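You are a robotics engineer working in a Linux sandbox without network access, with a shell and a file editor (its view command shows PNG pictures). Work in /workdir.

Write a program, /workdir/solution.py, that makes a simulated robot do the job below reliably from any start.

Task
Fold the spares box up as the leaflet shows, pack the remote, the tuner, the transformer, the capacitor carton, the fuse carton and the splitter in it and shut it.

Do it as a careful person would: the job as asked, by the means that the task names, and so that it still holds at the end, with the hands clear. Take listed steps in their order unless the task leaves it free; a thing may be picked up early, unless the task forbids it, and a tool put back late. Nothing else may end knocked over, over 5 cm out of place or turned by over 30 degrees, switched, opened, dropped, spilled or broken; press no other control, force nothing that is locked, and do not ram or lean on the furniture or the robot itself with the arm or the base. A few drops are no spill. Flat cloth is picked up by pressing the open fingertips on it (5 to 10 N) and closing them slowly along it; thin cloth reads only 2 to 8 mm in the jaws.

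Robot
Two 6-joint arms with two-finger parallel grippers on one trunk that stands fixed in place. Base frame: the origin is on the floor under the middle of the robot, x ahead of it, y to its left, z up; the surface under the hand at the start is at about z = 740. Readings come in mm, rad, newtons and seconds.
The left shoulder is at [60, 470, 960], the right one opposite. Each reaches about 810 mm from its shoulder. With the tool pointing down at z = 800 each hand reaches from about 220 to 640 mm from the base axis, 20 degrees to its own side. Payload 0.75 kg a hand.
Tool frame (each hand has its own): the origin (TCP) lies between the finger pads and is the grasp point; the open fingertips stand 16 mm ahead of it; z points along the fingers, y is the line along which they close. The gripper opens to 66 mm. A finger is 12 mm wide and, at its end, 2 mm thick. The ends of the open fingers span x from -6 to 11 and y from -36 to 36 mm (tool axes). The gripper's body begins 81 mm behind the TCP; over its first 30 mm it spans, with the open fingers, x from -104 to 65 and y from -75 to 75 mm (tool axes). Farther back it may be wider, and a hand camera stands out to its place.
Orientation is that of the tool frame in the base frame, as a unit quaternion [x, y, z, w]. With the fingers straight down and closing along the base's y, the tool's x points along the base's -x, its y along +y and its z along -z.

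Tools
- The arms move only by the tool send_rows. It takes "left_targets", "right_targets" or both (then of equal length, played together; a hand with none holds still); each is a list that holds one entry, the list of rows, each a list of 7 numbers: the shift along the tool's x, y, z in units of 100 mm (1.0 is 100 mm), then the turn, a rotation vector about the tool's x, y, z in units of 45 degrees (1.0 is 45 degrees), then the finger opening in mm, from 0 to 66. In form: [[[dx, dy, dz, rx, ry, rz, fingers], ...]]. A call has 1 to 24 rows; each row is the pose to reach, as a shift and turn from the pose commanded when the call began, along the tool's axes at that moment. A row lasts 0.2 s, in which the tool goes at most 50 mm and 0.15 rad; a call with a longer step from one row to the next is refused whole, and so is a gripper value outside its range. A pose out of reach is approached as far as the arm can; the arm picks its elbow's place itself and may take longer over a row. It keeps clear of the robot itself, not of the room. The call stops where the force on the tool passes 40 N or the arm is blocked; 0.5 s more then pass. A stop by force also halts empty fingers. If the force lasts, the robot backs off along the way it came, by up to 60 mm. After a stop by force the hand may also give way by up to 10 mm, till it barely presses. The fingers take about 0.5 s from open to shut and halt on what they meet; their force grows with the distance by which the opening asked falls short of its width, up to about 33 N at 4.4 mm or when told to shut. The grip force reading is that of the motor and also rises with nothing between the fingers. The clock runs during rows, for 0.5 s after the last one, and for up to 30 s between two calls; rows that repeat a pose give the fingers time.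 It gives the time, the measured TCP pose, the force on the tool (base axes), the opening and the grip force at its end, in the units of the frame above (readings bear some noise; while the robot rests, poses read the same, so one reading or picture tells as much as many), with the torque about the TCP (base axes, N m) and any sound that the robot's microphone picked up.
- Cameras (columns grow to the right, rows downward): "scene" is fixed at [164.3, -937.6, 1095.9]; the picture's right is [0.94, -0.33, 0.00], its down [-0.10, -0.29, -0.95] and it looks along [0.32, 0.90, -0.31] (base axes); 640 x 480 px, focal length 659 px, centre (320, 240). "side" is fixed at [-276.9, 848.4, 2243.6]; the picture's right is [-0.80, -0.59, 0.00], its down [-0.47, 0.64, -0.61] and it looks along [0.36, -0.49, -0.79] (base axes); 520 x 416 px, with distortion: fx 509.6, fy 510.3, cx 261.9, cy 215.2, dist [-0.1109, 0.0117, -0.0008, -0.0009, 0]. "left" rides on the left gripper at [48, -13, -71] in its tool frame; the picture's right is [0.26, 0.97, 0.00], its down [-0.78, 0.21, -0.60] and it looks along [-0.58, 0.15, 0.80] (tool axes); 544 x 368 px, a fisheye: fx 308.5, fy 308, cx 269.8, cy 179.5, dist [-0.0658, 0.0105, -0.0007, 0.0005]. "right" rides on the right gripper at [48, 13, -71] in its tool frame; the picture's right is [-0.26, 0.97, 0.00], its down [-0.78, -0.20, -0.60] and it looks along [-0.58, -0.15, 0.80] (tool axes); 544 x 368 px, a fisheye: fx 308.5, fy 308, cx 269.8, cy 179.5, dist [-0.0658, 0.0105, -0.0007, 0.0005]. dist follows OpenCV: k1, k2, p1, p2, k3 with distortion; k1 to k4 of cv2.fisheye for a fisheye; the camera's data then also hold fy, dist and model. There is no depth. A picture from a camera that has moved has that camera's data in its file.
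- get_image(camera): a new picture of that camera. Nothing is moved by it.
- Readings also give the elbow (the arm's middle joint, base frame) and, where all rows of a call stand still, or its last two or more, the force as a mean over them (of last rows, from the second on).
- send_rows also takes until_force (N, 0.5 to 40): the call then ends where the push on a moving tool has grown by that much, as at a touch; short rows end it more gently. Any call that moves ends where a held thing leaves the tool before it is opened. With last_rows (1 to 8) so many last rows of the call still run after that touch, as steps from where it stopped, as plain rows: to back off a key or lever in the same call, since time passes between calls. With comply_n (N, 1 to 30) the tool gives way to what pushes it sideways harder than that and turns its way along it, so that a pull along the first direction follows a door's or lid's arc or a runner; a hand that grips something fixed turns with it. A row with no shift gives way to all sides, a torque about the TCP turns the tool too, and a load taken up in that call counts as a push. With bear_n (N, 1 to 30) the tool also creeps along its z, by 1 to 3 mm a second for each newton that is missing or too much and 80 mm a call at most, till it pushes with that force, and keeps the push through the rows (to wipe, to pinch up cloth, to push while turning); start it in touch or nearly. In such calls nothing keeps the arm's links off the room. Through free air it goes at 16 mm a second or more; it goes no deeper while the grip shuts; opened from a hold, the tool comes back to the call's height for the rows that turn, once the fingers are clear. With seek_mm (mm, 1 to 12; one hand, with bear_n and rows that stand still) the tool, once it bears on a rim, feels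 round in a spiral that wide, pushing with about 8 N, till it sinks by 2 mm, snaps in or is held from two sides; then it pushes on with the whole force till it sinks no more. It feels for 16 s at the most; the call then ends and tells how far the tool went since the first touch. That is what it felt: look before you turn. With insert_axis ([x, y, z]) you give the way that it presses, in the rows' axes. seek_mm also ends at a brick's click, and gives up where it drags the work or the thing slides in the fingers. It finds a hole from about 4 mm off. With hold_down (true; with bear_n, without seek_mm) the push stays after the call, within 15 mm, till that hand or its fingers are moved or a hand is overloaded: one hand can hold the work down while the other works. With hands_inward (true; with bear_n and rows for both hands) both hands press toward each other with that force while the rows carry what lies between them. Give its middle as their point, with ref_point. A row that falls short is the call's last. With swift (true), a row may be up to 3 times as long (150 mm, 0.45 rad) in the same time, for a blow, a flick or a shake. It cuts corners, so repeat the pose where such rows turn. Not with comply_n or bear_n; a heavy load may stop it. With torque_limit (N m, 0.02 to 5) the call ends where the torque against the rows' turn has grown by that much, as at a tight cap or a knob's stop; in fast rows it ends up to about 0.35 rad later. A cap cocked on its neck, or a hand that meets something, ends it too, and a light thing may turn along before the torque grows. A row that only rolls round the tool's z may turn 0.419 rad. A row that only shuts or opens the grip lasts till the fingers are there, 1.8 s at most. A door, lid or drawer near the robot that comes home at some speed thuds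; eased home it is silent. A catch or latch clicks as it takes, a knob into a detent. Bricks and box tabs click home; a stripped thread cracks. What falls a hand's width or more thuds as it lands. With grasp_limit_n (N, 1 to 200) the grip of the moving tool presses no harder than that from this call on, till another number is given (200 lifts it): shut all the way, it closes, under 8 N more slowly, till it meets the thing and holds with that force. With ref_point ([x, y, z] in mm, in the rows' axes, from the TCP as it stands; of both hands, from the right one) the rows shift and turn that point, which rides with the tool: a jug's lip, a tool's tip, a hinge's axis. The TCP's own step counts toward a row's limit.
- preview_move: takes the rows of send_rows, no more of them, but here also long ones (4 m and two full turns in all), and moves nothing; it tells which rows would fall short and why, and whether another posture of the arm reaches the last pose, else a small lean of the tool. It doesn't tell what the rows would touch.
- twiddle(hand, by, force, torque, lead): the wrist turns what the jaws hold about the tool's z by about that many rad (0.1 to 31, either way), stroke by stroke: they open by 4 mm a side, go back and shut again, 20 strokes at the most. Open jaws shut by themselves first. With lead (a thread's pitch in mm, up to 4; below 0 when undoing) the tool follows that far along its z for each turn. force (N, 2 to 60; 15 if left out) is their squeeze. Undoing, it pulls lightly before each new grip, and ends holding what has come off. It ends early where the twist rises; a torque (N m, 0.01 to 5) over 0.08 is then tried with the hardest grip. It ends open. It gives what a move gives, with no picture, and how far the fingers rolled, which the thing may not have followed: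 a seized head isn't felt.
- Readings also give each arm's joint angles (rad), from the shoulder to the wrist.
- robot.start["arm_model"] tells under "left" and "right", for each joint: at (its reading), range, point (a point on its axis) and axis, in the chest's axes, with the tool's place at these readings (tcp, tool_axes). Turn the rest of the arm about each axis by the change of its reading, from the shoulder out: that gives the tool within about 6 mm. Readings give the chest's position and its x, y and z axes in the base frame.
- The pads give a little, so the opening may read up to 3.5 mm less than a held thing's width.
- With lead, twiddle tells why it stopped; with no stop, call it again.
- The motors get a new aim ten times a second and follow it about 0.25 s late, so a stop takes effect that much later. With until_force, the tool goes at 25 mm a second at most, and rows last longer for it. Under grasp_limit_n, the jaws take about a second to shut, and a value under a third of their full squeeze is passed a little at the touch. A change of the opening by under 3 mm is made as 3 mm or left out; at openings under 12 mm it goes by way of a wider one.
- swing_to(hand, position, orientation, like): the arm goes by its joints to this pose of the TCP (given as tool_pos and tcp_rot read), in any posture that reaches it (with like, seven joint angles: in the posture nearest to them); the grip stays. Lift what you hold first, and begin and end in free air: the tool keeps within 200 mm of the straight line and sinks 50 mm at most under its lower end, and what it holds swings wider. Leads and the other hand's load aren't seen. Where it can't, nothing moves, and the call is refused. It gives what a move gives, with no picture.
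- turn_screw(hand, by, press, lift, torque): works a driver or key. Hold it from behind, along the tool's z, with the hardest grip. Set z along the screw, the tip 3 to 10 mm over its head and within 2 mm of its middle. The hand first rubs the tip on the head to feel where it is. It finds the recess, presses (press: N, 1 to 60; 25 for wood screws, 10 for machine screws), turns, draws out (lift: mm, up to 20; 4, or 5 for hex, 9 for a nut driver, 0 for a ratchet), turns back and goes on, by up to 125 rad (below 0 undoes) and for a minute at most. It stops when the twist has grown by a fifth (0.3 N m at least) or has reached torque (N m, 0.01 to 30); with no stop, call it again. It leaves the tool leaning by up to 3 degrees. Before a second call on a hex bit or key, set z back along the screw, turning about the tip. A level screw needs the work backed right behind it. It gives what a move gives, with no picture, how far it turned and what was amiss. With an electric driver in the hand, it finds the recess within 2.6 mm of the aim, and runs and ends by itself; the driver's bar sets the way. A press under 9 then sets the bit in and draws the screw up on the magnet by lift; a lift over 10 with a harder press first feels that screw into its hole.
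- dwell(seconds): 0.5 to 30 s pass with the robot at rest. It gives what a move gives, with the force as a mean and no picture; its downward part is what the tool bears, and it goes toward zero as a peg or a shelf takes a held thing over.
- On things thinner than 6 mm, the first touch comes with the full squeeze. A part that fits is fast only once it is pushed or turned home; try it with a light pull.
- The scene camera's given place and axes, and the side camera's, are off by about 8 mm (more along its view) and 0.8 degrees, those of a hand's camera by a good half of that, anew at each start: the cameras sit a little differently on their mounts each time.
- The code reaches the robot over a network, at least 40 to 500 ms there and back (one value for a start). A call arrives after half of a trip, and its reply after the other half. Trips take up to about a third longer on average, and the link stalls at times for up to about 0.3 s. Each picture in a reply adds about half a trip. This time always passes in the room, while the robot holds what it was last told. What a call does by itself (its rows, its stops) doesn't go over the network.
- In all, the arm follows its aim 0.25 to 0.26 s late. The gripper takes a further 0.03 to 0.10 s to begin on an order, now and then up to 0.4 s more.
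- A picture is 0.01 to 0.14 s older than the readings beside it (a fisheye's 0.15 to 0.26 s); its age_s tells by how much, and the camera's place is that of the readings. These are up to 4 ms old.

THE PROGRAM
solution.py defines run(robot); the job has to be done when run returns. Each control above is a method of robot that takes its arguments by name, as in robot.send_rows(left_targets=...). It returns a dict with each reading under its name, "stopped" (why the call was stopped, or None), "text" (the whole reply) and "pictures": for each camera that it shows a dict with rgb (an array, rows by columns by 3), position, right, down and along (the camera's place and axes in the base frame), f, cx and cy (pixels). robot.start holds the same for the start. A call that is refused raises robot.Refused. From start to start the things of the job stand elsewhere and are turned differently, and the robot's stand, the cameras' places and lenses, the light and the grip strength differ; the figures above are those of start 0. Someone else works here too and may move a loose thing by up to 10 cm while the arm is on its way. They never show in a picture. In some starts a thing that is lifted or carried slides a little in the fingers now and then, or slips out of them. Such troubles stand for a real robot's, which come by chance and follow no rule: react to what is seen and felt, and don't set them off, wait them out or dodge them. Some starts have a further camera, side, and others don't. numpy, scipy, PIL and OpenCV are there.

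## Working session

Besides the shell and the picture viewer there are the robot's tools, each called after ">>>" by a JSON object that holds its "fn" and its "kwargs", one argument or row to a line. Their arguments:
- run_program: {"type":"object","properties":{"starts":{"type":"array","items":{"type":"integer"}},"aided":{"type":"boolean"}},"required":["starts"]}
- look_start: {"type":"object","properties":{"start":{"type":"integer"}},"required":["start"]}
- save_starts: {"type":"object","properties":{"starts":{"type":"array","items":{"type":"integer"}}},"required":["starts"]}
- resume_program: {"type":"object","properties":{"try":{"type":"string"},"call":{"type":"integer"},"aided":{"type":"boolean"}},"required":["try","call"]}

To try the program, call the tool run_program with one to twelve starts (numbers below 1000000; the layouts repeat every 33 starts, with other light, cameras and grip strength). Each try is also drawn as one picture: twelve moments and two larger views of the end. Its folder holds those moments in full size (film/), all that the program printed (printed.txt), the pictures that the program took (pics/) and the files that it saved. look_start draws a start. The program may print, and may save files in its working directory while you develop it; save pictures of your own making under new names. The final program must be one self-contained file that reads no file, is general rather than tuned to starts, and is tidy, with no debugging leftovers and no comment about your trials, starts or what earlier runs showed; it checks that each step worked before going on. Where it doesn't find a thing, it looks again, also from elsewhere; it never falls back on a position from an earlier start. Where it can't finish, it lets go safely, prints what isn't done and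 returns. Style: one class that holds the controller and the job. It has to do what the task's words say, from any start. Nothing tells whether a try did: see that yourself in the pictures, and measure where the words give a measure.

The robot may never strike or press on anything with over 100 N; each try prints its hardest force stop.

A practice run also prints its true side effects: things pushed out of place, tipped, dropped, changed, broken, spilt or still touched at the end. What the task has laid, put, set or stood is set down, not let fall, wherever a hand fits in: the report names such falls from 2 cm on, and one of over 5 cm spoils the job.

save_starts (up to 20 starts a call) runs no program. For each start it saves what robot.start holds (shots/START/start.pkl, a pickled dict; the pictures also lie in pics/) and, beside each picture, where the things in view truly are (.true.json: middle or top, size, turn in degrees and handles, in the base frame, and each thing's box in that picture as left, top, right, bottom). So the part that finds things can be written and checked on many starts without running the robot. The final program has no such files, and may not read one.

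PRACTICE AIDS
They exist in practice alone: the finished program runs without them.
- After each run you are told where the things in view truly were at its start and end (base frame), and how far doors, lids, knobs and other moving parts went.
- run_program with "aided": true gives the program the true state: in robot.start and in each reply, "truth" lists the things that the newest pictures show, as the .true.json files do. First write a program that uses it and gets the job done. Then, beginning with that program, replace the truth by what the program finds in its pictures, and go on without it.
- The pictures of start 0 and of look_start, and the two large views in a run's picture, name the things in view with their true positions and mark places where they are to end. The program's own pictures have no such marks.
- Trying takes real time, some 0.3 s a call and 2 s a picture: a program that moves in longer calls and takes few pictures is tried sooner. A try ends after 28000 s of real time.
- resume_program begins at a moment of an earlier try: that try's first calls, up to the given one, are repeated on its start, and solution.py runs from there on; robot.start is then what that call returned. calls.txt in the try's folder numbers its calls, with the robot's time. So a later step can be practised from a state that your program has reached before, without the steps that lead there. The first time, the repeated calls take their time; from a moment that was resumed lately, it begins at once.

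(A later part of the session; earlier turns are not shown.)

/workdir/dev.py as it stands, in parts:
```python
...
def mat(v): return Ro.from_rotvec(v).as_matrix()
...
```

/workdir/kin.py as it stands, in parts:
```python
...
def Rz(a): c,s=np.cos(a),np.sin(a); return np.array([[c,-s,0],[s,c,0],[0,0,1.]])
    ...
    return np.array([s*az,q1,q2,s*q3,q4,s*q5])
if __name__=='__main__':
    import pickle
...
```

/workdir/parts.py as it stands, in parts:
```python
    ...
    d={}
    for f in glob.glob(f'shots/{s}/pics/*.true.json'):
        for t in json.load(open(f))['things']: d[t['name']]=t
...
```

>>> {"fn": "run_program", "kwargs": {
  "starts": [0],
  "aided": true
}}

```text
start 0: the program ran to its end; ended at 64 s after 43 calls; force stops 1, the hardest at 40 N; side effects: none; picture: runs/005_start0/film.png
truly, at the start (base frame, mm): spares box middle [394.0, -49.0, 741.0], turned -6.0 degrees; remote middle [394.0, 402.0, 749.0], turned -175.0 degrees; spares box inside top [394.0, -47.0, 743.0], turned -6.0 degrees; tuner middle [415.0, -426.0, 748.0], turned -163.0 degrees; transformer middle [597.0, 379.0, 756.0], turned -124.0 degrees; capacitor carton middle [445.0, -330.0, 755.0], turned 98.0 degrees; fuse carton middle [555.0, -458.0, 751.0], turned -68.0 degrees; splitter middle [327.0, -318.0, 750.0], turned 14.0 degrees; spares box inner wall middle [376.0, -218.0, 741.0], turned to 0.0 degrees (shut 90.0, open 0.0); spares box wall top middle [379.0, -191.0, 741.0], turned to -0.0 degrees (shut 90.0, open 0.0); spares box back wall middle [406.0, 66.0, 741.0], turned to -0.0 degrees (shut 90.0, open 0.0); spares box left back ear middle [266.0, 80.0, 741.0], turned to 0.0 degrees (shut 90.0, open 0.0); spares box front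 wall middle [382.0, -164.0, 741.0], turned to -0.0 degrees (shut 90.0, open 0.0); reflector screen middle [470.0, -563.0, 785.0], turned -90.0 degrees; spares box left side middle [254.0, -34.0, 741.0], turned to 0.0 degrees (shut 90.0, open 0.0); spares box right front ear middle [522.0, -180.0, 741.0], turned to -0.0 degrees (shut 90.0, open 0.0)
truly, at the end (base frame, mm): spares box middle [396.0, -45.0, 741.0], turned -6.0 degrees; remote middle [394.0, 402.0, 749.0], turned -175.0 degrees; spares box inside top [396.0, -43.0, 743.0], turned -6.0 degrees; tuner middle [415.0, -426.0, 748.0], turned -163.0 degrees; transformer middle [597.0, 379.0, 756.0], turned -124.0 degrees; capacitor carton middle [445.0, -330.0, 755.0], turned 98.0 degrees; fuse carton middle [555.0, -458.0, 751.0], turned -68.0 degrees; splitter middle [327.0, -318.0, 750.0], turned 14.0 degrees; spares box front wall middle [384.0, -160.0, 742.0], turned to 0.1 degrees (shut 90.0, open 0.0); spares box wall top middle [381.0, -187.0, 742.0], turned to -0.0 degrees (shut 90.0, open 0.0); spares box inner wall middle [378.0, -214.0, 742.0], turned to -0.0 degrees (shut 90.0, open 0.0); spares box right side middle [536.0, -59.0, 742.0], turned to 0.1 degrees (shut 90.0, open 0.0); spares box right front ear middle [524.0, -176.0, 742.0], turned to 0.0 degrees (shut 90.0, open 0.0); spares box left side middle [256.0, -30.0, 742.0], turned to 0.1 degrees (shut 90.0, open 0.0); spares box left front ear middle [244.0, -147.0, 742.0], turned to 0.0 degrees (shut 90.0, open 0.0); spares box back wall middle [407.0, 71.0, 741.0], turned to 0.0 degrees (shut 90.0, open 0.0)
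truly, parts that move: spares box inner wall turns from 90 (shut) to 0 (open) degrees: 0 at the start, 0 to 0 on the way, -0 at the end; spares box wall top turns from 90 (shut) to 0 (open) degrees: -0 at the start, -0 to -0 on the way, -0 at the end; spares box back wall turns from 90 (shut) to 0 (open) degrees: -0 at the start, -0 to -0 on the way, 0 at the end; spares box left back ear turns from 90 (shut) to 0 (open) degrees: 0 at the start, 0 to 0 on the way, 0 at the end; spares box front wall turns from 90 (shut) to 0 (open) degrees: -0 at the start, -0 to 0.1 on the way, 0.1 at the end; spares box left side turns from 90 (shut) to 0 (open) degrees: 0 at the start, 0 to 0.1 on the way, 0.1 at the end; spares box right front ear turns from 90 (shut) to 0 (open) degrees: -0 at the start, -0 to -0 on the way, 0 at the end; spares box left lid wing turns from 90 (shut) to 0 (open) degrees: 0 at the start, 0 to 0 on the way, 0 at the end
```

```bash
cd /workdir; cut -c1-220 runs/005_start0/log.txt | grep -v '^\(left\|right\|chest\|time\)'; ls runs/005_start0/pics | grep png | tr '\n' ' '; cat > mont.py <<'E'
import sys,cv2,numpy as np,glob,os
def mont(files,out,cols=4,w=480):
    ims=[]
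    for f in files:
        i=cv2.imread(f); h=int(w*0.72); k=min(w/i.shape[1],h/i.shape[0]); i=cv2.resize(i,None,fx=k,fy=k,interpolation=cv2.INTER_AREA if k<1 else cv2.INTER_CUBIC)
        c=np.zeros((h,w,3),np.uint8); c[:i.shape[0],:i.shape[1]]=i[:h,:w]; cv2.putText(c,os.path.basename(f)[:-4],(3,15),0,0.5,(0,255,255),1); ims.append(c)
    while len(ims)%cols: ims.append(ims[0]*0)
    cv2.imwrite(out,np.vstack([np.hstack(ims[i:i+cols]) for i in range(0,len(ims),cols)]))
if __name__=='__main__':
    run=sorted(glob.glob('runs/%s*'%sys.argv[1]))[-1] if sys.argv[1]!='last' else sorted(glob.glob('runs/*'))[-1]
    pat=sys.argv[2] if len(sys.argv)>2 else '*'
    cols=int(sys.argv[3]) if len(sys.argv)>3 else 4; w=int(sys.argv[4]) if len(sys.argv)>4 else 400
    fs=sum([sorted(f for f in glob.glob(run+'/pics/'+p+'.png') if '/000_' not in f) for p in pat.split(',')],[])
    mont(fs,'v/m.png',cols,w)
E
python3 mont.py last '*t' 4 480
```

```text
1  l t=2.6 p [350.8 227.5 958.1] err [ 0.8 -2.5 -1.9] [-0.2  0.5  0.1] F [ 2.9 -1.3 -0.1] g 65.9 
1  r t=2.6 p [ 330.  -203.1  959.4] err [ 0.  -3.1 -0.6] [-0.4 -0.2 -0.7] F [-3.3 -1.3 -1.2] g 65.9 
2 pic left  box=[394.0, -49.0, 741.0],-6.0,0 iW=0 Wt=-0 fW=-0 llw=0 l=0 lf=0 lfe=-0 bW=-0
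3 pic right  box=[394.0, -49.0, 741.0],-6.0,0 iW=0 Wt=-0 fW=-0 llw=0 l=0 lf=0 lfe=-0 bW=-0
4  l t=6.1 p [348.8 267.4 900.2] err [-1.2 -2.6  0.2] [-0.3  0.3  0.2] F [ 3.2 -1.4 -1.1] g 65.9 
4  r t=6.1 p [ 398.9 -231.6  869.6] err [-1.1 -1.6 -0.4] [-0.3  0.1 -0.4] F [-2.4 -2.2  0.8] g 65.9 
5 pic left  box=[394.0, -49.0, 741.0],-6.0,0 iW=0 Wt=-0 fW=-0 lf=0 rfe=-0 llw=0 l=0 lfe=-0
6 pic right  box=[394.0, -49.0, 741.0],-6.0,0 iW=0 Wt=-0 fW=-0 lf=0 rfe=-0 llw=0 l=0 lfe=-0
7  l t=10.4 p [349.1 173.2 901.7] err [-0.9  3.2  1.7] [-0.3 -0.1  0.2] F [-1.8  2.6  0.5] g 65.9 
7  r t=10.4 p [ 401.1 -133.2  869.8] err [ 1.1 -3.2 -0.2] [-0.5  0.   0.2] F [-3.  -2.6  0.5] g 65.9 
8 pic left  box=[394.0, -49.0, 741.0],-6.0,0 fW=-0 Wt=-0 iW=0 l=0 llw=0 rfe=-0 rs=0 bW=-0
9 pic right  box=[394.0, -49.0, 741.0],-6.0,0 fW=-0 Wt=-0 iW=0 l=0 llw=0 rfe=-0 rs=0 bW=-0
10  l t=14.5 p [445.1 199.  852.9] err [-4.9 -1.   2.9] [-0.4  0.  -0.5] F [-3.3  2.7  1. ] g 65.9 
10  r t=14.5 p [ 439.1 -160.1  851.6] err [-0.9 -0.1  1.6] [-0.5 -0.2  0.7] F [-3.  -2.8  1.3] g 65.9 
11 pic left  box=[394.0, -49.0, 741.0],-6.0,0 l=0 fW=-0 Wt=-0 rfe=-0 iW=0 lf=0 rlw=0 rs=0
12 pic right  box=[394.0, -49.0, 741.0],-6.0,0 l=0 fW=-0 Wt=-0 rfe=-0 iW=0 lf=0 rlw=0 rs=0
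13  l t=19.3 p [481.5 161.5 894.2] err [ 1.5  1.5 -5.8] [-0.1  0.9  0.4] F [ 2.5 -1.7 -0.6] g 65.9 
13  r t=19.3 p [ 481.  -162.3  890.8] err [ 1.  -2.3 -9.2] [-1.   0.7  0.3] F [ 2.6  2.1 -1.7] g 65.9 
14 pic left  box=[394.0, -49.0, 741.0],-6.0,0 rfe=-0 l=0 rlw=0 fW=-0 Wt=-0 rs=0 iW=0 bW=-0
15 pic right  box=[394.0, -49.0, 741.0],-6.0,0 rfe=-0 l=0 rlw=0 fW=-0 Wt=-0 rs=0 iW=0 bW=-0
16 pic scene  box=[394.0, -49.0, 741.0],-6.0,0 rfe=-0 l=0 rlw=0 fW=-0 Wt=-0 rs=0 iW=0 bW=-0
17  l t=24.7 p [448.3 201.8 852.5] err [-1.7  1.8  2.5] [-0.4  0.4  0.9] F [-3.9  2.3 -0.1] g 65.9 
17  r t=24.7 p [ 440.7 -163.3  851. ] err [ 0.7 -3.3  1. ] [-0.3 -0.  -0.6] F [-3.6 -2.3  0.3] g 65.9 
18  l t=28.4 p [400.  296.2 948.4] err [ 0.  -3.8 -1.6] [-0.7  0.2  0.3] F [ 3.2 -1.4  0. ] g 65.9 
18  r t=28.4 p [501.2 -63.2 928.2] err [ 1.2 -3.2 -1.8] [-0.6  0.1 -0.6] F [-3.2 -3.5 -0.6] g 65.9 
19 pic right  box=[394.0, -49.0, 741.0],-6.0,0 rs=0 lf=0 rfe=-0 rbe=0 l=0 fW=-0 bW=-0 Wt=-0
20  l t=32.2 p [399.  144.3 900.9] err [-1.   4.3  0.9] [-0.3  0.4  0.5] F [-2.7  1.8  0.3] g 65.9 
20  r t=32.2 p [402.2 -43.2 848.2] err [ 2.2 -3.2 -1.8] [-0.9 -0.4 -0.2] F [-4.2 -3.   0.3] g 65.9 
21 pic left  box=[394.0, -49.0, 741.0],-6.0,0 bW=-0 fW=-0 l=0 rs=0 Wt=-0 ls=0 llw=0 iW=0
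22 pic right  box=[394.0, -49.0, 741.0],-6.0,0 bW=-0 fW=-0 l=0 rs=0 Wt=-0 ls=0 llw=0 iW=0
23 pic scene  box=[394.0, -49.0, 741.0],-6.0,0 bW=-0 fW=-0 l=0 rs=0 Wt=-0 ls=0 llw=0 iW=0
24  l t=37.1 p [396.6 300.  943.9] err [-3.4  0.  -6.1] [-0.1  1.  -0.2] F [ 0.6 -0.4 -2.1] g 0.0 
24  r t=37.1 p [398.4 -91.2 789.6] err [ -1.6  -1.2 -10.4] [-1.4  0.4  0.6] F [ 3.2  3.8 -1.1] g 0.0 
25 pic right  box=[394.0, -49.0, 741.0],-6.0,0 fW=-0 Wt=-0 iW=0 rs=0 rfe=-0 ls=0 bW=-0 lfe=-0
26 pic scene  box=[394.0, -49.0, 741.0],-6.0,0 fW=-0 Wt=-0 iW=0 rs=0 rfe=-0 ls=0 bW=-0 lfe=-0
27  r t=39.8 p [401.5 -88.4 780.3] err [1.5 1.6 5.3] [-0.1 -0.8  0.6] F [0.3 0.6 1.9] g 0.0 
28 down r t=41.1 p [401.2 -88.9 773.9] err [1.2 1.1 3.9] [-0.2 -0.7  0.6] F [ 0.2 -0.4  1.4] g 0.0 
29 down r t=42.4 p [401.3 -88.9 768.4] err [1.3 1.1 3.4] [-0.2 -0.7  0.6] F [-0.8  0.5  2.1] g 0.0 
30 down r t=43.7 p [400.7 -89.7 762.3] err [0.7 0.3 2.3] [-0.3 -0.5  0.6] F [-2.1 -0.8  1.2] g 0.0 
31 down r t=45.1 p [400.6 -89.6 759.8] err [0.6 0.4 4.8] [-0.4 -0.6  0.6] F [-3.  -2.7  5.3] g 0.0 
32 down r t=46.4 p [400.7 -89.5 759.6] err [0.7 0.5 9.6] [-0.4 -0.6  0.6] F [-5.2 -4.9 11.7] g 0.0 
33 down r t=47.7 p [400.9 -89.4 759.4] err [ 0.9  0.6 14.4] [-0.4 -0.6  0.6] F [-8.  -7.5 19.9] g 0.0 
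34 down r t=49.1 p [402.2 -88.3 759.3] err [ 2.2  1.7 19.3] [-0.2 -0.8  0.6] F [ -9.3 -10.6  25.4] g 0.0 
35 down r t=50.5 p [404.6 -86.2 760.2] err [ 4.6  3.8 25.2] [ 0.2 -1.3  0.6] F [1.8 2.6 3.5] g 0.0 stopped in row 2 (right hand): the force on the tool passed its limit at 40 N (the readings are from after the stop); the
36 pic right  box=[396.0, -44.0, 741.0],-6.0,0 fW=0 Wt=-0 iW=-0 rs=0 rfe=0 ls=0 bW=0 lfe=0
37 pic scene  box=[396.0, -44.0, 741.0],-6.0,0 fW=0 Wt=-0 iW=-0 rs=0 rfe=0 ls=0 bW=0 lfe=0
38  r t=53.1 p [399.  -92.7 781.2] err [-1.  -2.7 -8.8] [-0.7  0.5 -0. ] F [ 2.8  3.5 -2.1] g 0.0  stops so far: 1, the hardest at 40 N
39 until r t=55.9 p [400.5 -90.7 760.2] err [ 0.5 -0.7 30.2] [0. 0. 0.] F [1.  0.6 0.1] g 0.0 stopped in row 9 (right hand): the force on the tool changed by as much as was asked; the commanded pose now lies on the row's
stops so far: 1, the hardest at 40 N
stopped in row 9 (right hand): the force on the tool changed by as much as was asked; the commanded pose now lies on the row's line, as far along as the tool got
40  r t=57.4 p [400.2 -90.9 760.2] err [-0.3 -0.2  0. ] [-0.1  0.1 -0. ] F [2.6 1.6 1. ] g 0.0  stops so far: 1, the hardest at 40 N
41  r t=58.9 p [397.  -94.9 783.7] err [-3.5 -4.2 -6.5] [-0.8  0.6 -0. ] F [ 2.9  2.8 -1.6] g 0.0  stops so far: 1, the hardest at 40 N
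42 bear r t=62.0 p [400.  -90.7 760.6] err [ -0.5   0.  -29.6] [ 0.3 -0.4  0.1] F [-0.1 -0.2  0.8] g 0.0  stops so far: 1, the hardest at 40 N
stops so far: 1, the hardest at 40 N
43  r t=63.6 p [395.8 -95.9 774.6] err [ -4.2  -5.2 -16. ] [-1.3  1.3 -0.1] F [ 1.2  1.6 -1.4] g 0.0  stops so far: 1, the hardest at 40 N
000_left.png 000_right.png 000_scene.png 000_side.png 002_left.png 003_right.png 006_left.png 007_right.png 009_left.png 010_right.png 013_left.png 014_right.png 017_left.png 018_right.png 019_scene.png 023_right.png 025_left.png 026_right.png 027_scene.png 029_right.png 030_scene.png 042_right.png 043_scene.png 
```

View /workdir/v/m.png

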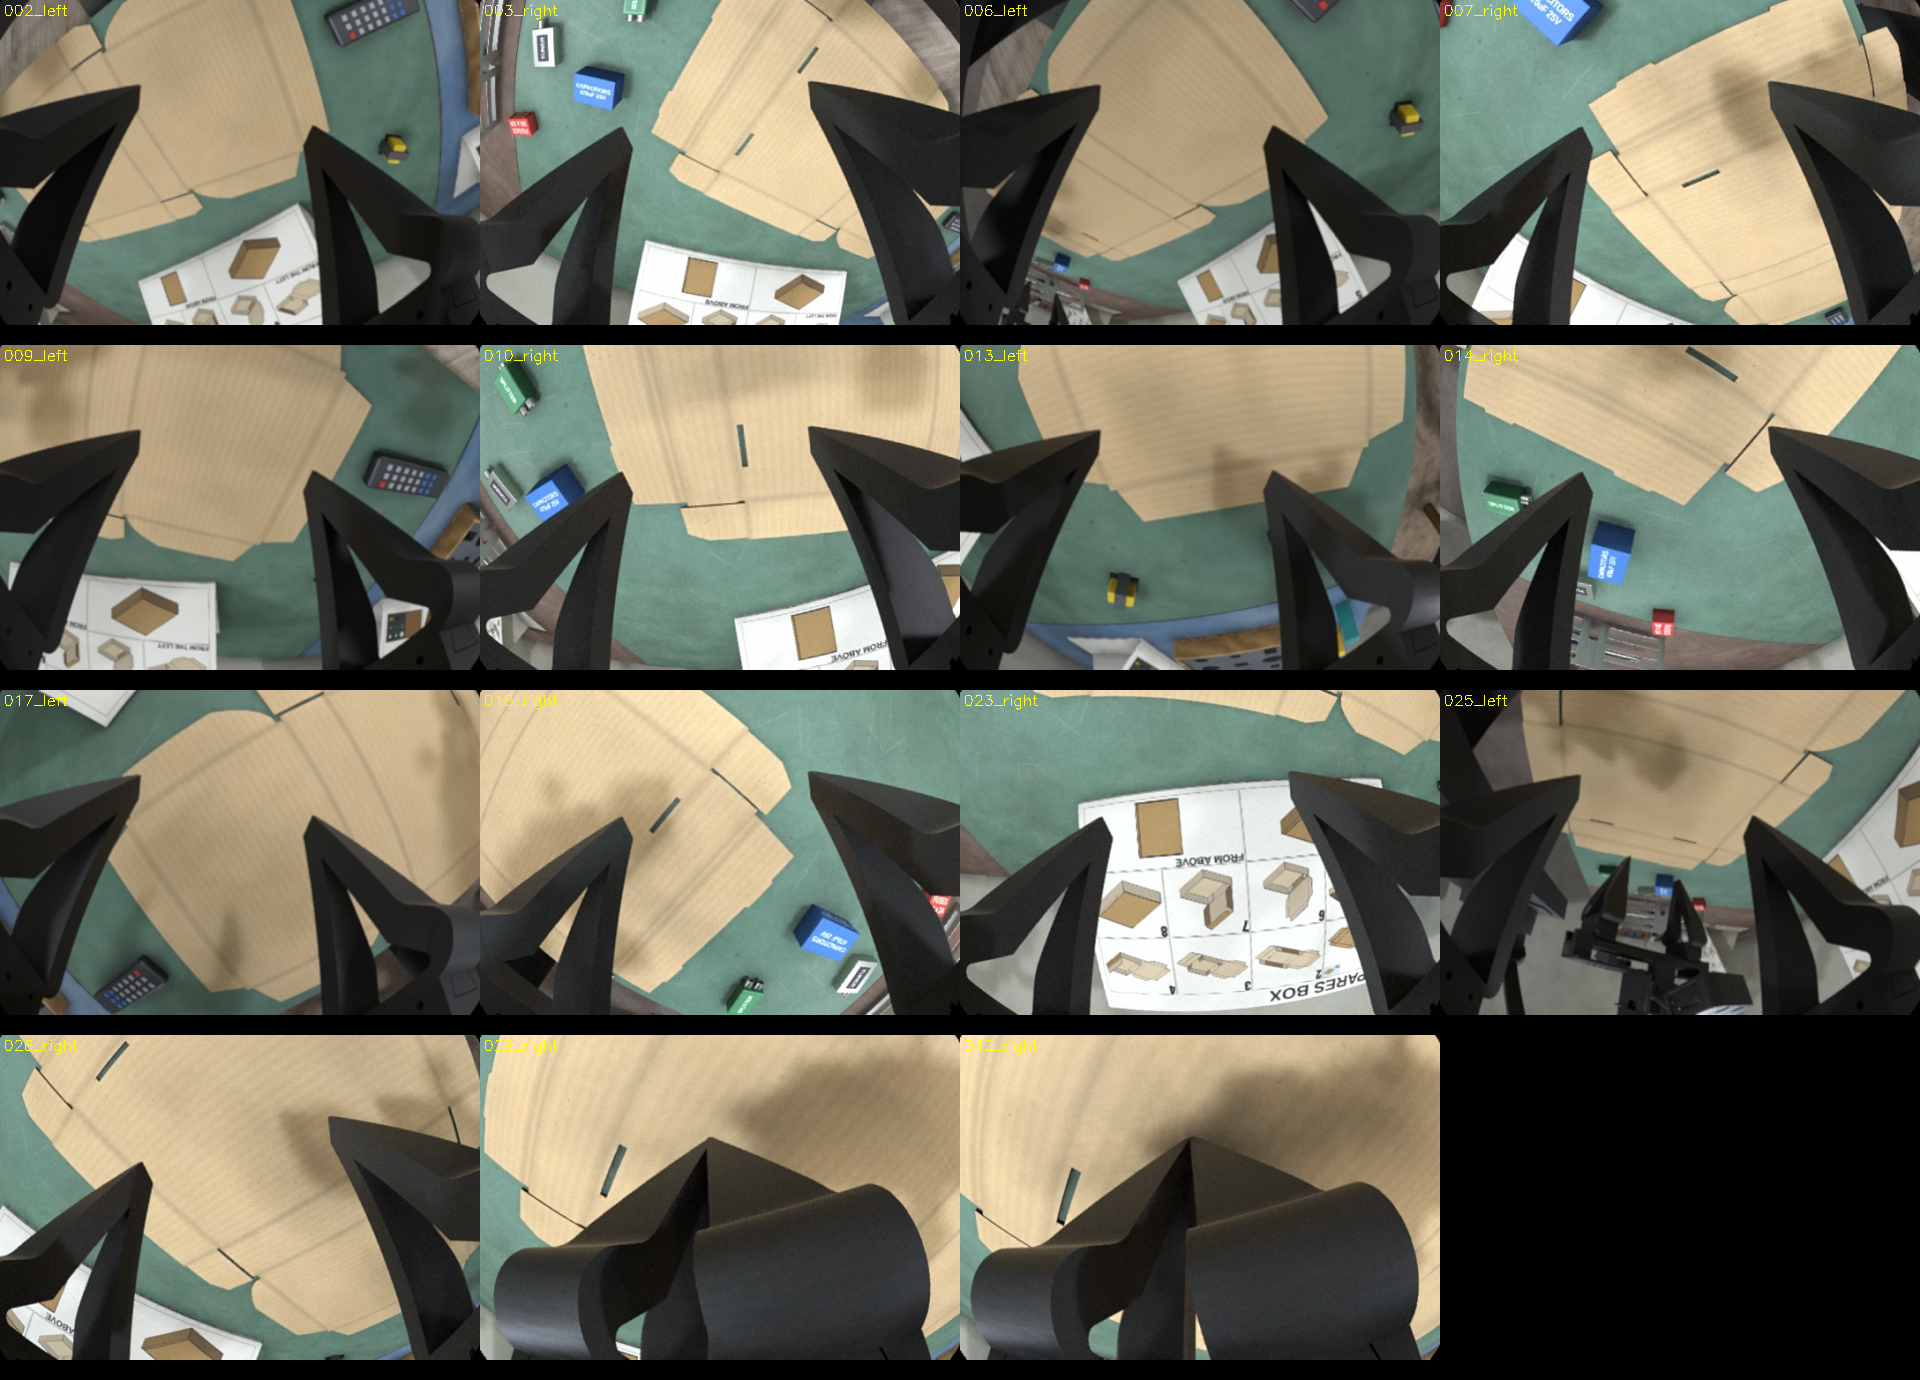

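```bash
cd /workdir; cat > cam.py <<'E'
import numpy as np, cv2
def camR(c): return np.c_[c['right'],c['down'],c['along']]
def proj(c,P,pos=None,R=None):
    pos=c['position'] if pos is None else pos; R=camR(c) if R is None else R
    X=(np.asarray(P,float)-pos)@R; fy=c.get('fy',c['f']); m=c.get('model')
    if m=='fisheye':
        r=np.hypot(X[...,0],X[...,1])+1e-9; t=np.arctan2(r,X[...,2]); k=c['dist']; t2=t*t
        s=t*(1+t2*(k[0]+t2*(k[1]+t2*(k[2]+t2*k[3]))))/r; x,y=X[...,0]*s,X[...,1]*s
    else:
        z=np.maximum(X[...,2],1e-3); x,y=X[...,0]/z,X[...,1]/z
        if m:
            k1,k2,p1,p2,k3=c['dist']; r2=np.minimum(x*x+y*y,1.5); s=1+r2*(k1+r2*(k2+r2*k3))
            x,y=x*s+2*p1*x*y+p2*(r2+2*x*x),y*s+p1*(r2+2*y*y)+2*p2*x*y
    return np.stack([c['cx']+c['f']*x,c['cy']+fy*y],-1)
def rect(c,org,yaw,x0,x1,y0,y1,k=2,z=742.6,pos=None,R=None):
    xs,ys=np.meshgrid(np.arange(x0,x1,1/k),np.arange(y1,y0,-1/k)); a=np.radians(yaw)
    P=np.stack([org[0]+xs*np.cos(a)-ys*np.sin(a),org[1]+xs*np.sin(a)+ys*np.cos(a),xs*0+z],-1)
    u=proj(c,P,pos,R).astype(np.float32)
    return cv2.remap(c['rgb'][...,::-1].copy(),u[...,0],u[...,1],cv2.INTER_CUBIC)
E
python3 -c "
import pickle,cv2,numpy as np
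from cam import *
L=pickle.load(open('runs/005_start0/log.pkl','rb'))
ims=[]
for i in (2,3,6,14,15):
    c=list(L[i][2]['pictures'].values())[0]
    im=rect(c,[394,-49],-6,-190,190,-220,380,k=1)
    for x in (-116.5,116.5,-164.5,164.5): cv2.line(im,(int(x+190),0),(int(x+190),600),(255,0,0),1)
    for y in (-91.6,91.6,139.6,312.5,-139.7,-191): cv2.line(im,(0,int(380-y)),(380,int(380-y)),(255,0,0),1)
    ims.append(im)
cv2.imwrite('v/a.png',np.hstack(ims))
a=cv2.imread('runs/005_start0/pics/023_right.png')[::-1,::-1]
b=cv2.imread('runs/005_start0/pics/027_scene.png')[0:330,100:420];c=cv2.imread('runs/005_start0/pics/030_scene.png')[0:330,100:420]
cv2.imwrite('v/b.png',np.hstack([cv2.resize(a[0:240,120:430],(853,660),interpolation=cv2.INTER_CUBIC),cv2.resize(np.hstack([b,c]),None,fx=2,fy=2,interpolation=cv2.INTER_CUBIC)]))
print(L[35][2]['stopped'])
"
```

```text
stopped in row 2 (right hand): the force on the tool passed its limit at 40 N (the readings are from after the stop); the commanded pose is now the measured one
```

View /workdir/v/a.png

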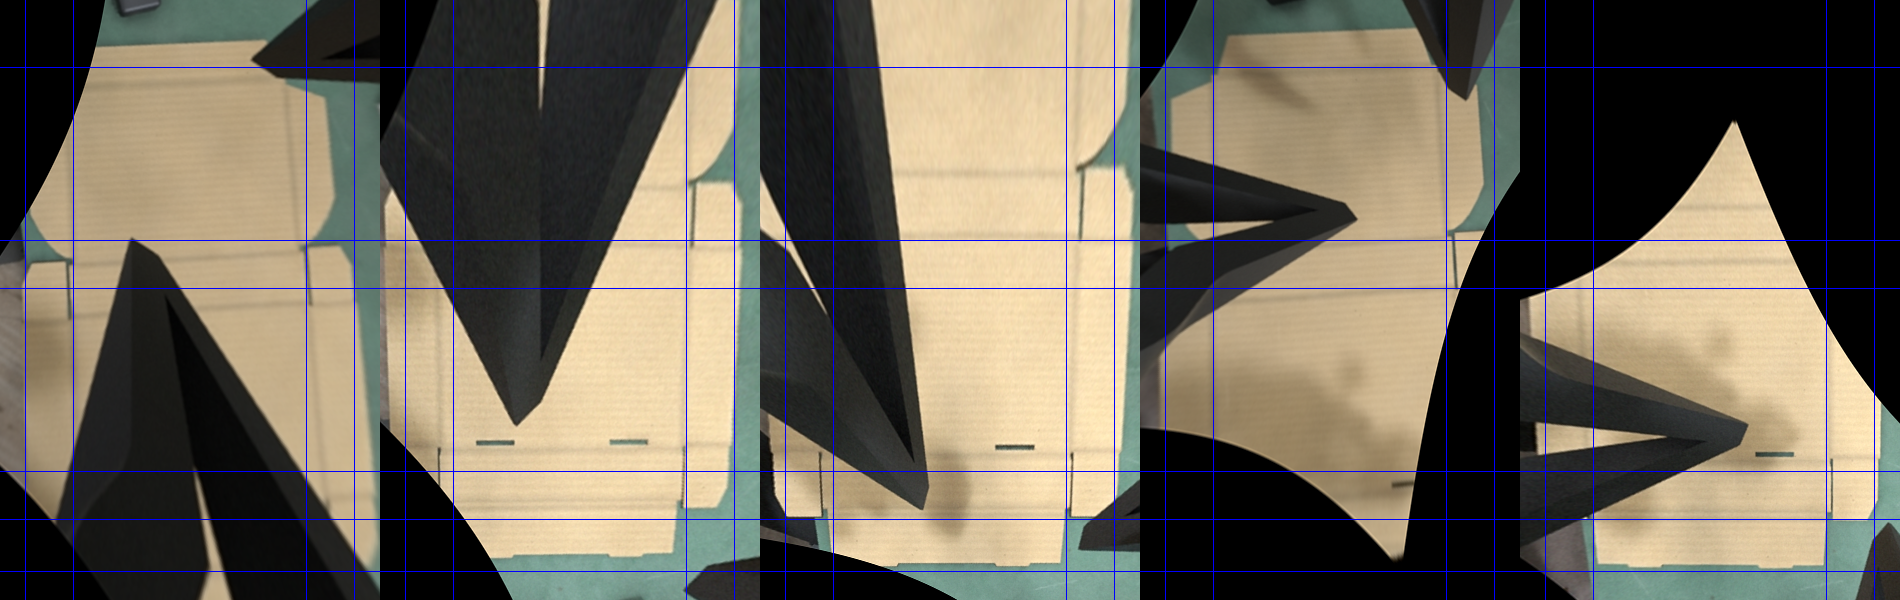

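View /workdir/v/b.png

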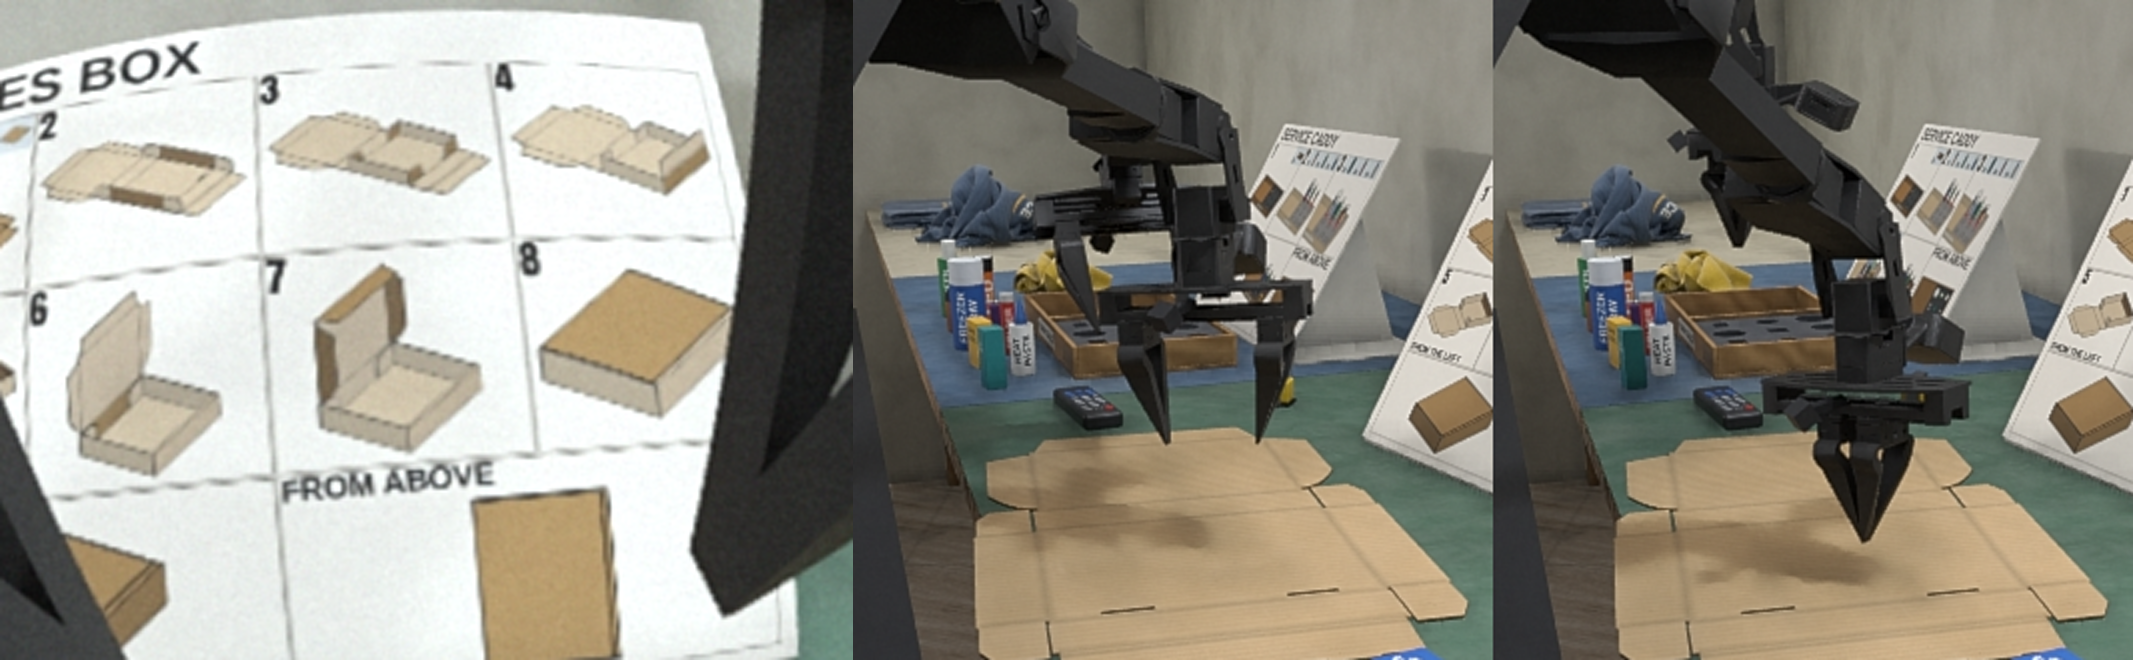

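```bash
cd /workdir; cat > fit0.py <<'E'
import numpy as np,cv2,pickle
from scipy.ndimage import map_coordinates
from cam import *; from kin import *
from dev import rv,mat
T=2.6
HALF=[(0,-190.5),(48,-190.5),(50,-193.5),(80,-193.5),(82,-190.5),(113,-190.5),(114,-147),(156,-147),(164.5,-128),(164.5,124),(156,142),(116,142),(130,151),(142,166),(152,190),(152,296),(111,311),(100,352),(0,352)]
def outline(H,step=5):
    P=[];N=[]
    for sg in (1,-1):
        for a,b in zip(H[:-1],H[1:]):
            a=np.array(a,float);b=np.array(b,float);L=np.linalg.norm(b-a)
            if L<12: continue
            t=(b-a)/L
            for u in np.linspace(4,L-4,max(1,int(L/step))):
                p=a+t*u; P.append([sg*p[0],p[1],0]); N.append([sg*t[1],-t[0],0])
    return np.array(P),np.array(N)
def feats(c):
    im=cv2.GaussianBlur(c['rgb'].astype(np.float32),(0,0),0.7)
    return im
def search(c,im,P,N,pos,R,rng):
    P=P.copy(); P[:,2]+=np.where(((pos-P)*N).sum(1)>0,0,T)
    t=np.cross(N,[0,0,1.]); u=proj(c,P,pos,R); d=proj(c,P+t,pos,R)-u; n=np.c_[d[:,1],-d[:,0]]; n/=np.linalg.norm(n,axis=1)[:,None]+1e-9
    n*=np.sign(((proj(c,P+N,pos,R)-u)*n).sum(1))[:,None]
    s=np.arange(-rng-3,rng+3.1,0.5); U=u[:,None]+n[:,None]*s[None,:,None]
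    V=np.stack([map_coordinates(im[...,k],[U[...,1],U[...,0]],order=1,cval=np.nan) for k in range(3)],-1)
    ch=np.log(V[...,0]+5)-np.log(V[...,1]+5)
    g=V[:,5:-7,0]-V[:,7:-5,0]; ok=(ch[:,:-12]>0.04)&(ch[:,12:]<-0.08)&(V[:,12:,1]>45)
    g=np.nan_to_num(g*ok); j=g.argmax(1); i=np.arange(len(P)); j=np.clip(j,1,g.shape[1]-2)
    a,b,e=g[i,j-1],g[i,j],g[i,j+1]; good=(b>8)&(a>0)&(e>0)&(b>=a)&(b>=e)
    o=s[j+6]+0.25*(a-e)/np.minimum(a-2*b+e,-1e-6)
    return P[good],(u+n*o[:,None])[good],n[good]
def fitcam(c,P,N,rngs=(35,25,15,10,6,4,3,3)):
    im=feats(c); x=np.zeros(6); p0,R0=c['position'],camR(c); u_,_,v_=np.linalg.svd(R0); R0=u_@v_
    pose=lambda x:(p0+x[:3],mat(x[3:])@R0)
    sig=np.array([12,12,12,.06,.06,.06])
    for rng in rngs:
        Q,u,n=search(c,im,P,N,*pose(x),rng)
        f=lambda x:((proj(c,Q,*pose(x))-u)*n).sum(1)
        for it in range(4):
            r=f(x); J=np.stack([(f(x+np.eye(6)[k]*sig[k]*1e-3)-r)/1e-3 for k in range(6)],1)
            sc=rng/5; w=1/(1+(r/sc)**2)/(2*sc)**2
            H=J.T@(J*w[:,None])+np.eye(6); x-=sig*np.linalg.solve(H,J.T@(w*r)+x/sig)
    return pose(x),x,np.median(abs(f(x))),len(Q),np.sqrt(np.diag(np.linalg.inv(H)))*sig
if __name__=='__main__':
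    np.set_printoptions(precision=1,suppress=True,linewidth=200)
    L=pickle.load(open('runs/005_start0/log.pkl','rb'))
    P,N=outline(HALF); Rb=Rz(np.radians(-6)); o=np.array([394,-49,740.]); Pw=P@Rb.T+o; Nw=N@Rb.T
    ims=[]
    for i,(nm,kw,r) in enumerate(L[:30]):
        for k,c in r['pictures'].items():
            (p,R),x,e,n,sd=fitcam(c,Pw,Nw)
            print(i,k,x[:3],np.degrees(x[3:]),'%.2f'%e,n,sd[:3])
            if i in (2,3,9,15,16):
                im=rect(c,o,-6,-10,180,-210,370,k=2,pos=p,R=R)
                cv2.polylines(im,[np.int32((np.array(HALF)*[2,-2]+[20,740])*8)],False,(0,0,255),1,cv2.LINE_AA,3)
                for x in (116.5,): cv2.line(im,(int(2*x+20),0),(int(2*x+20),1200),(255,0,0),1)
                for y in (-91.6,91.6,139.6,312.5,-139.7): cv2.line(im,(0,int(740-2*y)),(100,int(740-2*y)),(255,0,0),1)
                ims.append(im)
    cv2.imwrite('v/a.png',np.hstack(ims))
E
python3 fit0.py
```

```text
0 scene [-10.1  -6.8   1.6] [ 0.4  0.4 -0.1] 0.28 248 [2.1 1.5 1.8]
0 right [-0.6 -5.7 -1.6] [-2.7  0.5 -0.8] 0.13 19 [12.  10.2 11.7]
0 left [ 1.7 -4.2 -3.6] [ 3.1 -1.8 -0.9] 0.18 158 [2.4 2.1 0.8]
0 side [-8.5 -6.7  1.3] [ 0.7 -0.4 -0.2] 0.14 190 [9.4 7.2 8.7]
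2 left [ 3.1  1.6 -0.4] [ 3.2 -2.  -2.4] 0.21 153 [2.1 0.9 0.8]
3 right [12.3  3.6 -5.1] [-4.2  0.2 -0.6] 0.19 152 [2.3 2.  3.2]
5 left [7.7 0.2 1.9] [ 3.1 -1.2 -3.1] 0.24 182 [1.5 0.6 1.4]
6 right [ 6.7  5.9 -1.1] [-4.1  0.9 -0.1] 0.23 156 [1.3 0.3 0.6]
8 left [ 3.4 -3.4  5.4] [ 3.  -0.3 -1.8] 0.21 87 [4.1 5.  3. ]
9 right [  1.6  -2.6 -13.1] [-4.1 -1.9  0.6] 0.16 72 [4.2 4.2 3.1]
11 left [-4.9 -1.2 -2.9] [ 2.5 -0.8 -2.9] 0.13 62 [4.5 4.  0.8]
12 right [10.5  1.1 -9.5] [-4.8  1.4 -1. ] 0.11 87 [3.6 1.3 1.3]
14 left [-8.6 -6.7  0.5] [ 1.1 -1.8 -3.3] 0.11 92 [1.5 4.6 1.2]
15 right [ 4.1 -6.  -9.1] [-0.7  1.4 -0.2] 0.14 79 [2.9 5.1 2.7]
16 scene [-10.2  -6.8   1.5] [ 0.4  0.4 -0.1] 0.27 249 [2.1 1.5 1.7]
19 right [ 6.8 -6.6 -2.4] [-2.4 -0.1 -1.1] 0.18 110 [6.3 1.8 3.1]
21 left [-2.5 -3.5  3.9] [ 3.5 -2.1 -2.4] 0.26 136 [4.3 1.2 3.5]
22 right [ 8.2  1.1 -4.3] [-3.9 -0.2 -0.6] 0.28 141 [1.  1.4 0.9]
23 scene [-10.   -6.9   1.5] [ 0.4  0.4 -0.1] 0.29 244 [2.1 1.5 1.8]
25 right [ 5.7  1.  -7.4] [-4.  -1.1  0.3] 0.19 50 [3.6 4.3 2.4]
26 scene [-9.1 -7.1  1.9] [ 0.4  0.4 -0. ] 0.25 222 [2.3 1.5 2. ]
```

View /workdir/v/a.png

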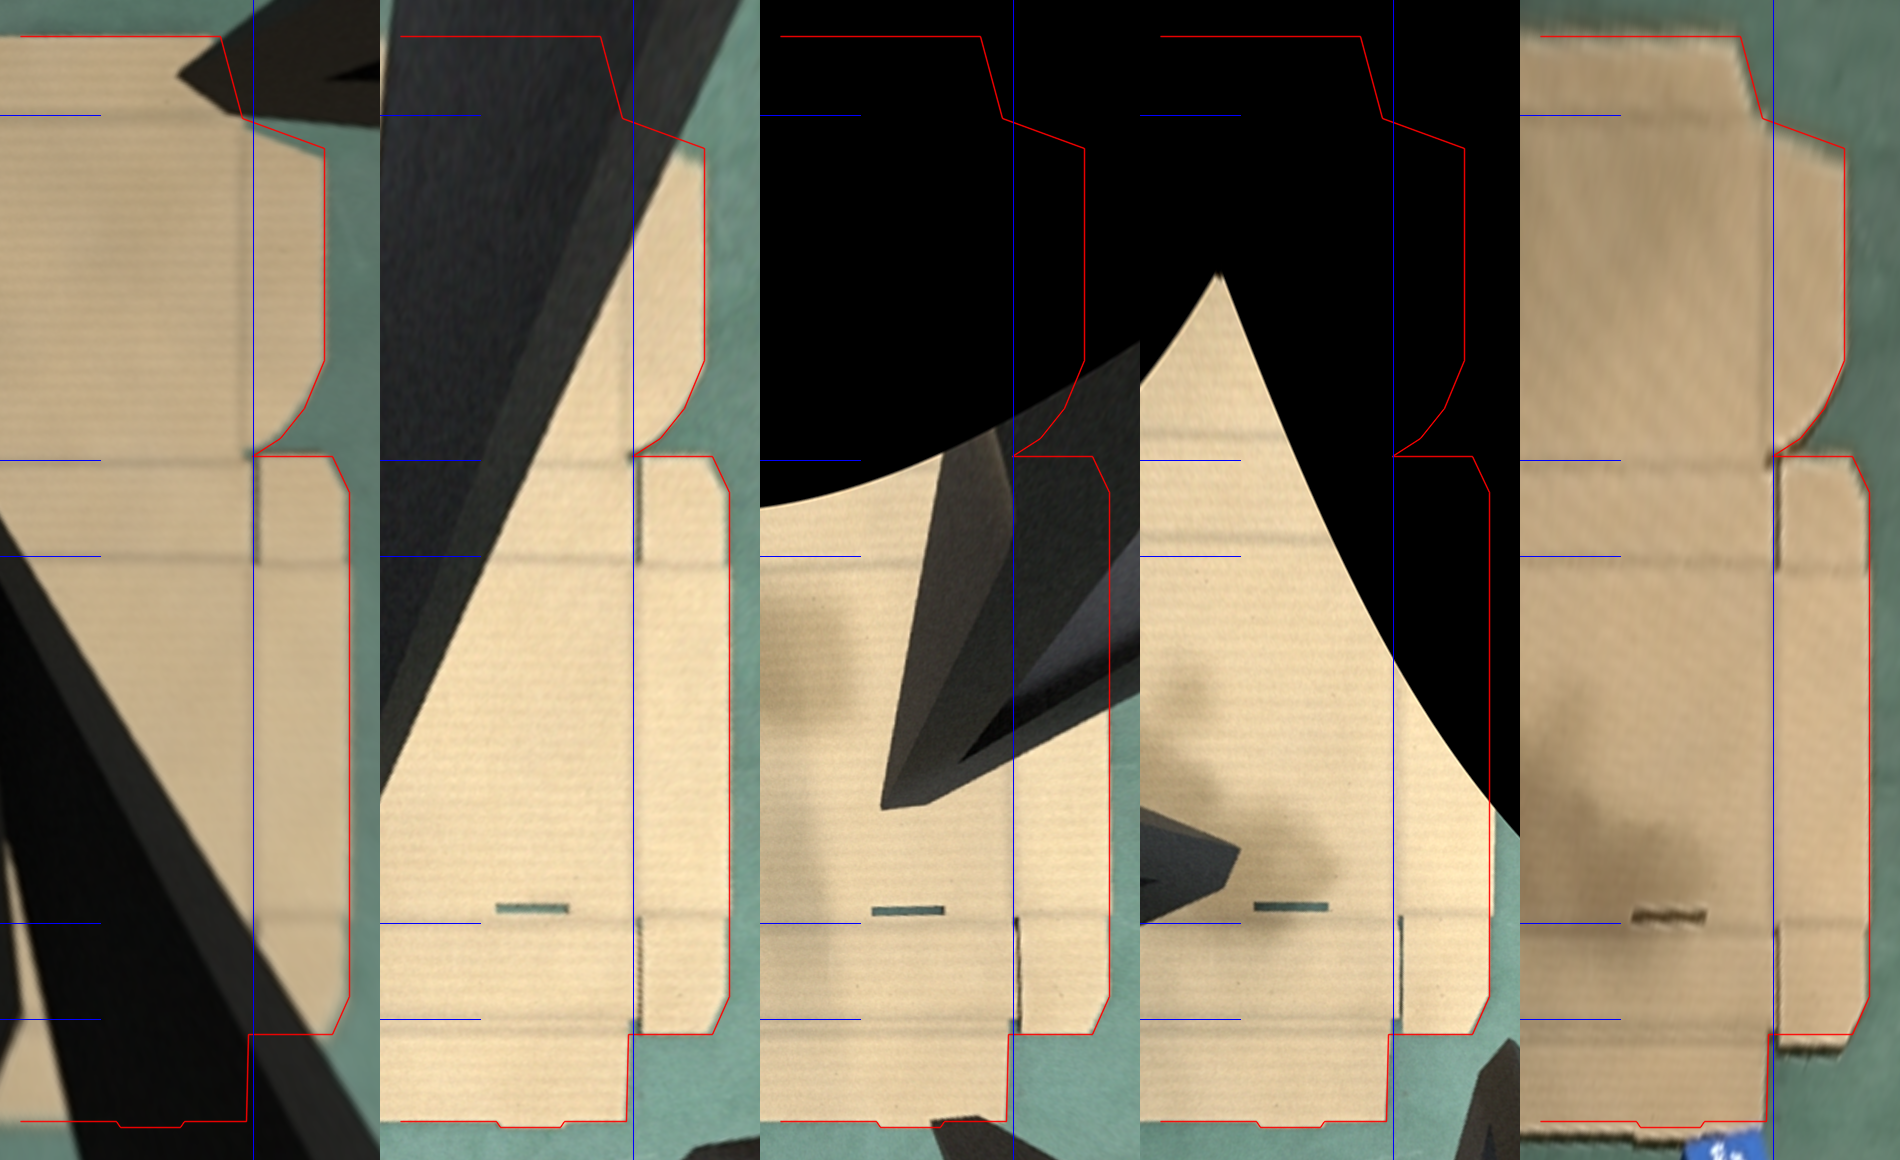

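```bash
cd /workdir; cat > top.py <<'E'
import pickle,json,glob
from fit0 import *
def truth(s):
    d={}
    for f in glob.glob(f'shots/{s}/pics/*.true.json'):
        for t in json.load(open(f))['things']: d[t['name']]=t
    return d
if __name__=='__main__':
    ims=[]
    for s in range(33):
        st=pickle.load(open(f'shots/{s}/start.pkl','rb')); k=0.27
        im=rect(st['pictures']['scene'],[0,0],90,-720,620,-850,-100,k=k,z=740)
        px=lambda x,y:(int((y+720)*k),int((x-100)*k))
        for x in (200,300,400,500,600): cv2.line(im,px(x,-720),px(x,620),(255,255,255) if x==300 else (90,90,90),1)
        cv2.line(im,px(100,0),px(850,0),(90,90,90),1)
        for y in (470,-470): cv2.circle(im,px(60,y),int(590*k),(0,0,255),1)
        cv2.putText(im,str(s),(3,18),0,0.6,(0,255,255),2); ims.append(im)
    ims+=[ims[0]*0]*2
    cv2.imwrite('v/a.png',np.vstack([np.hstack(ims[i:i+5]) for i in range(0,35,5)]))
E
python3 top.py
```

```text
(no output)
```

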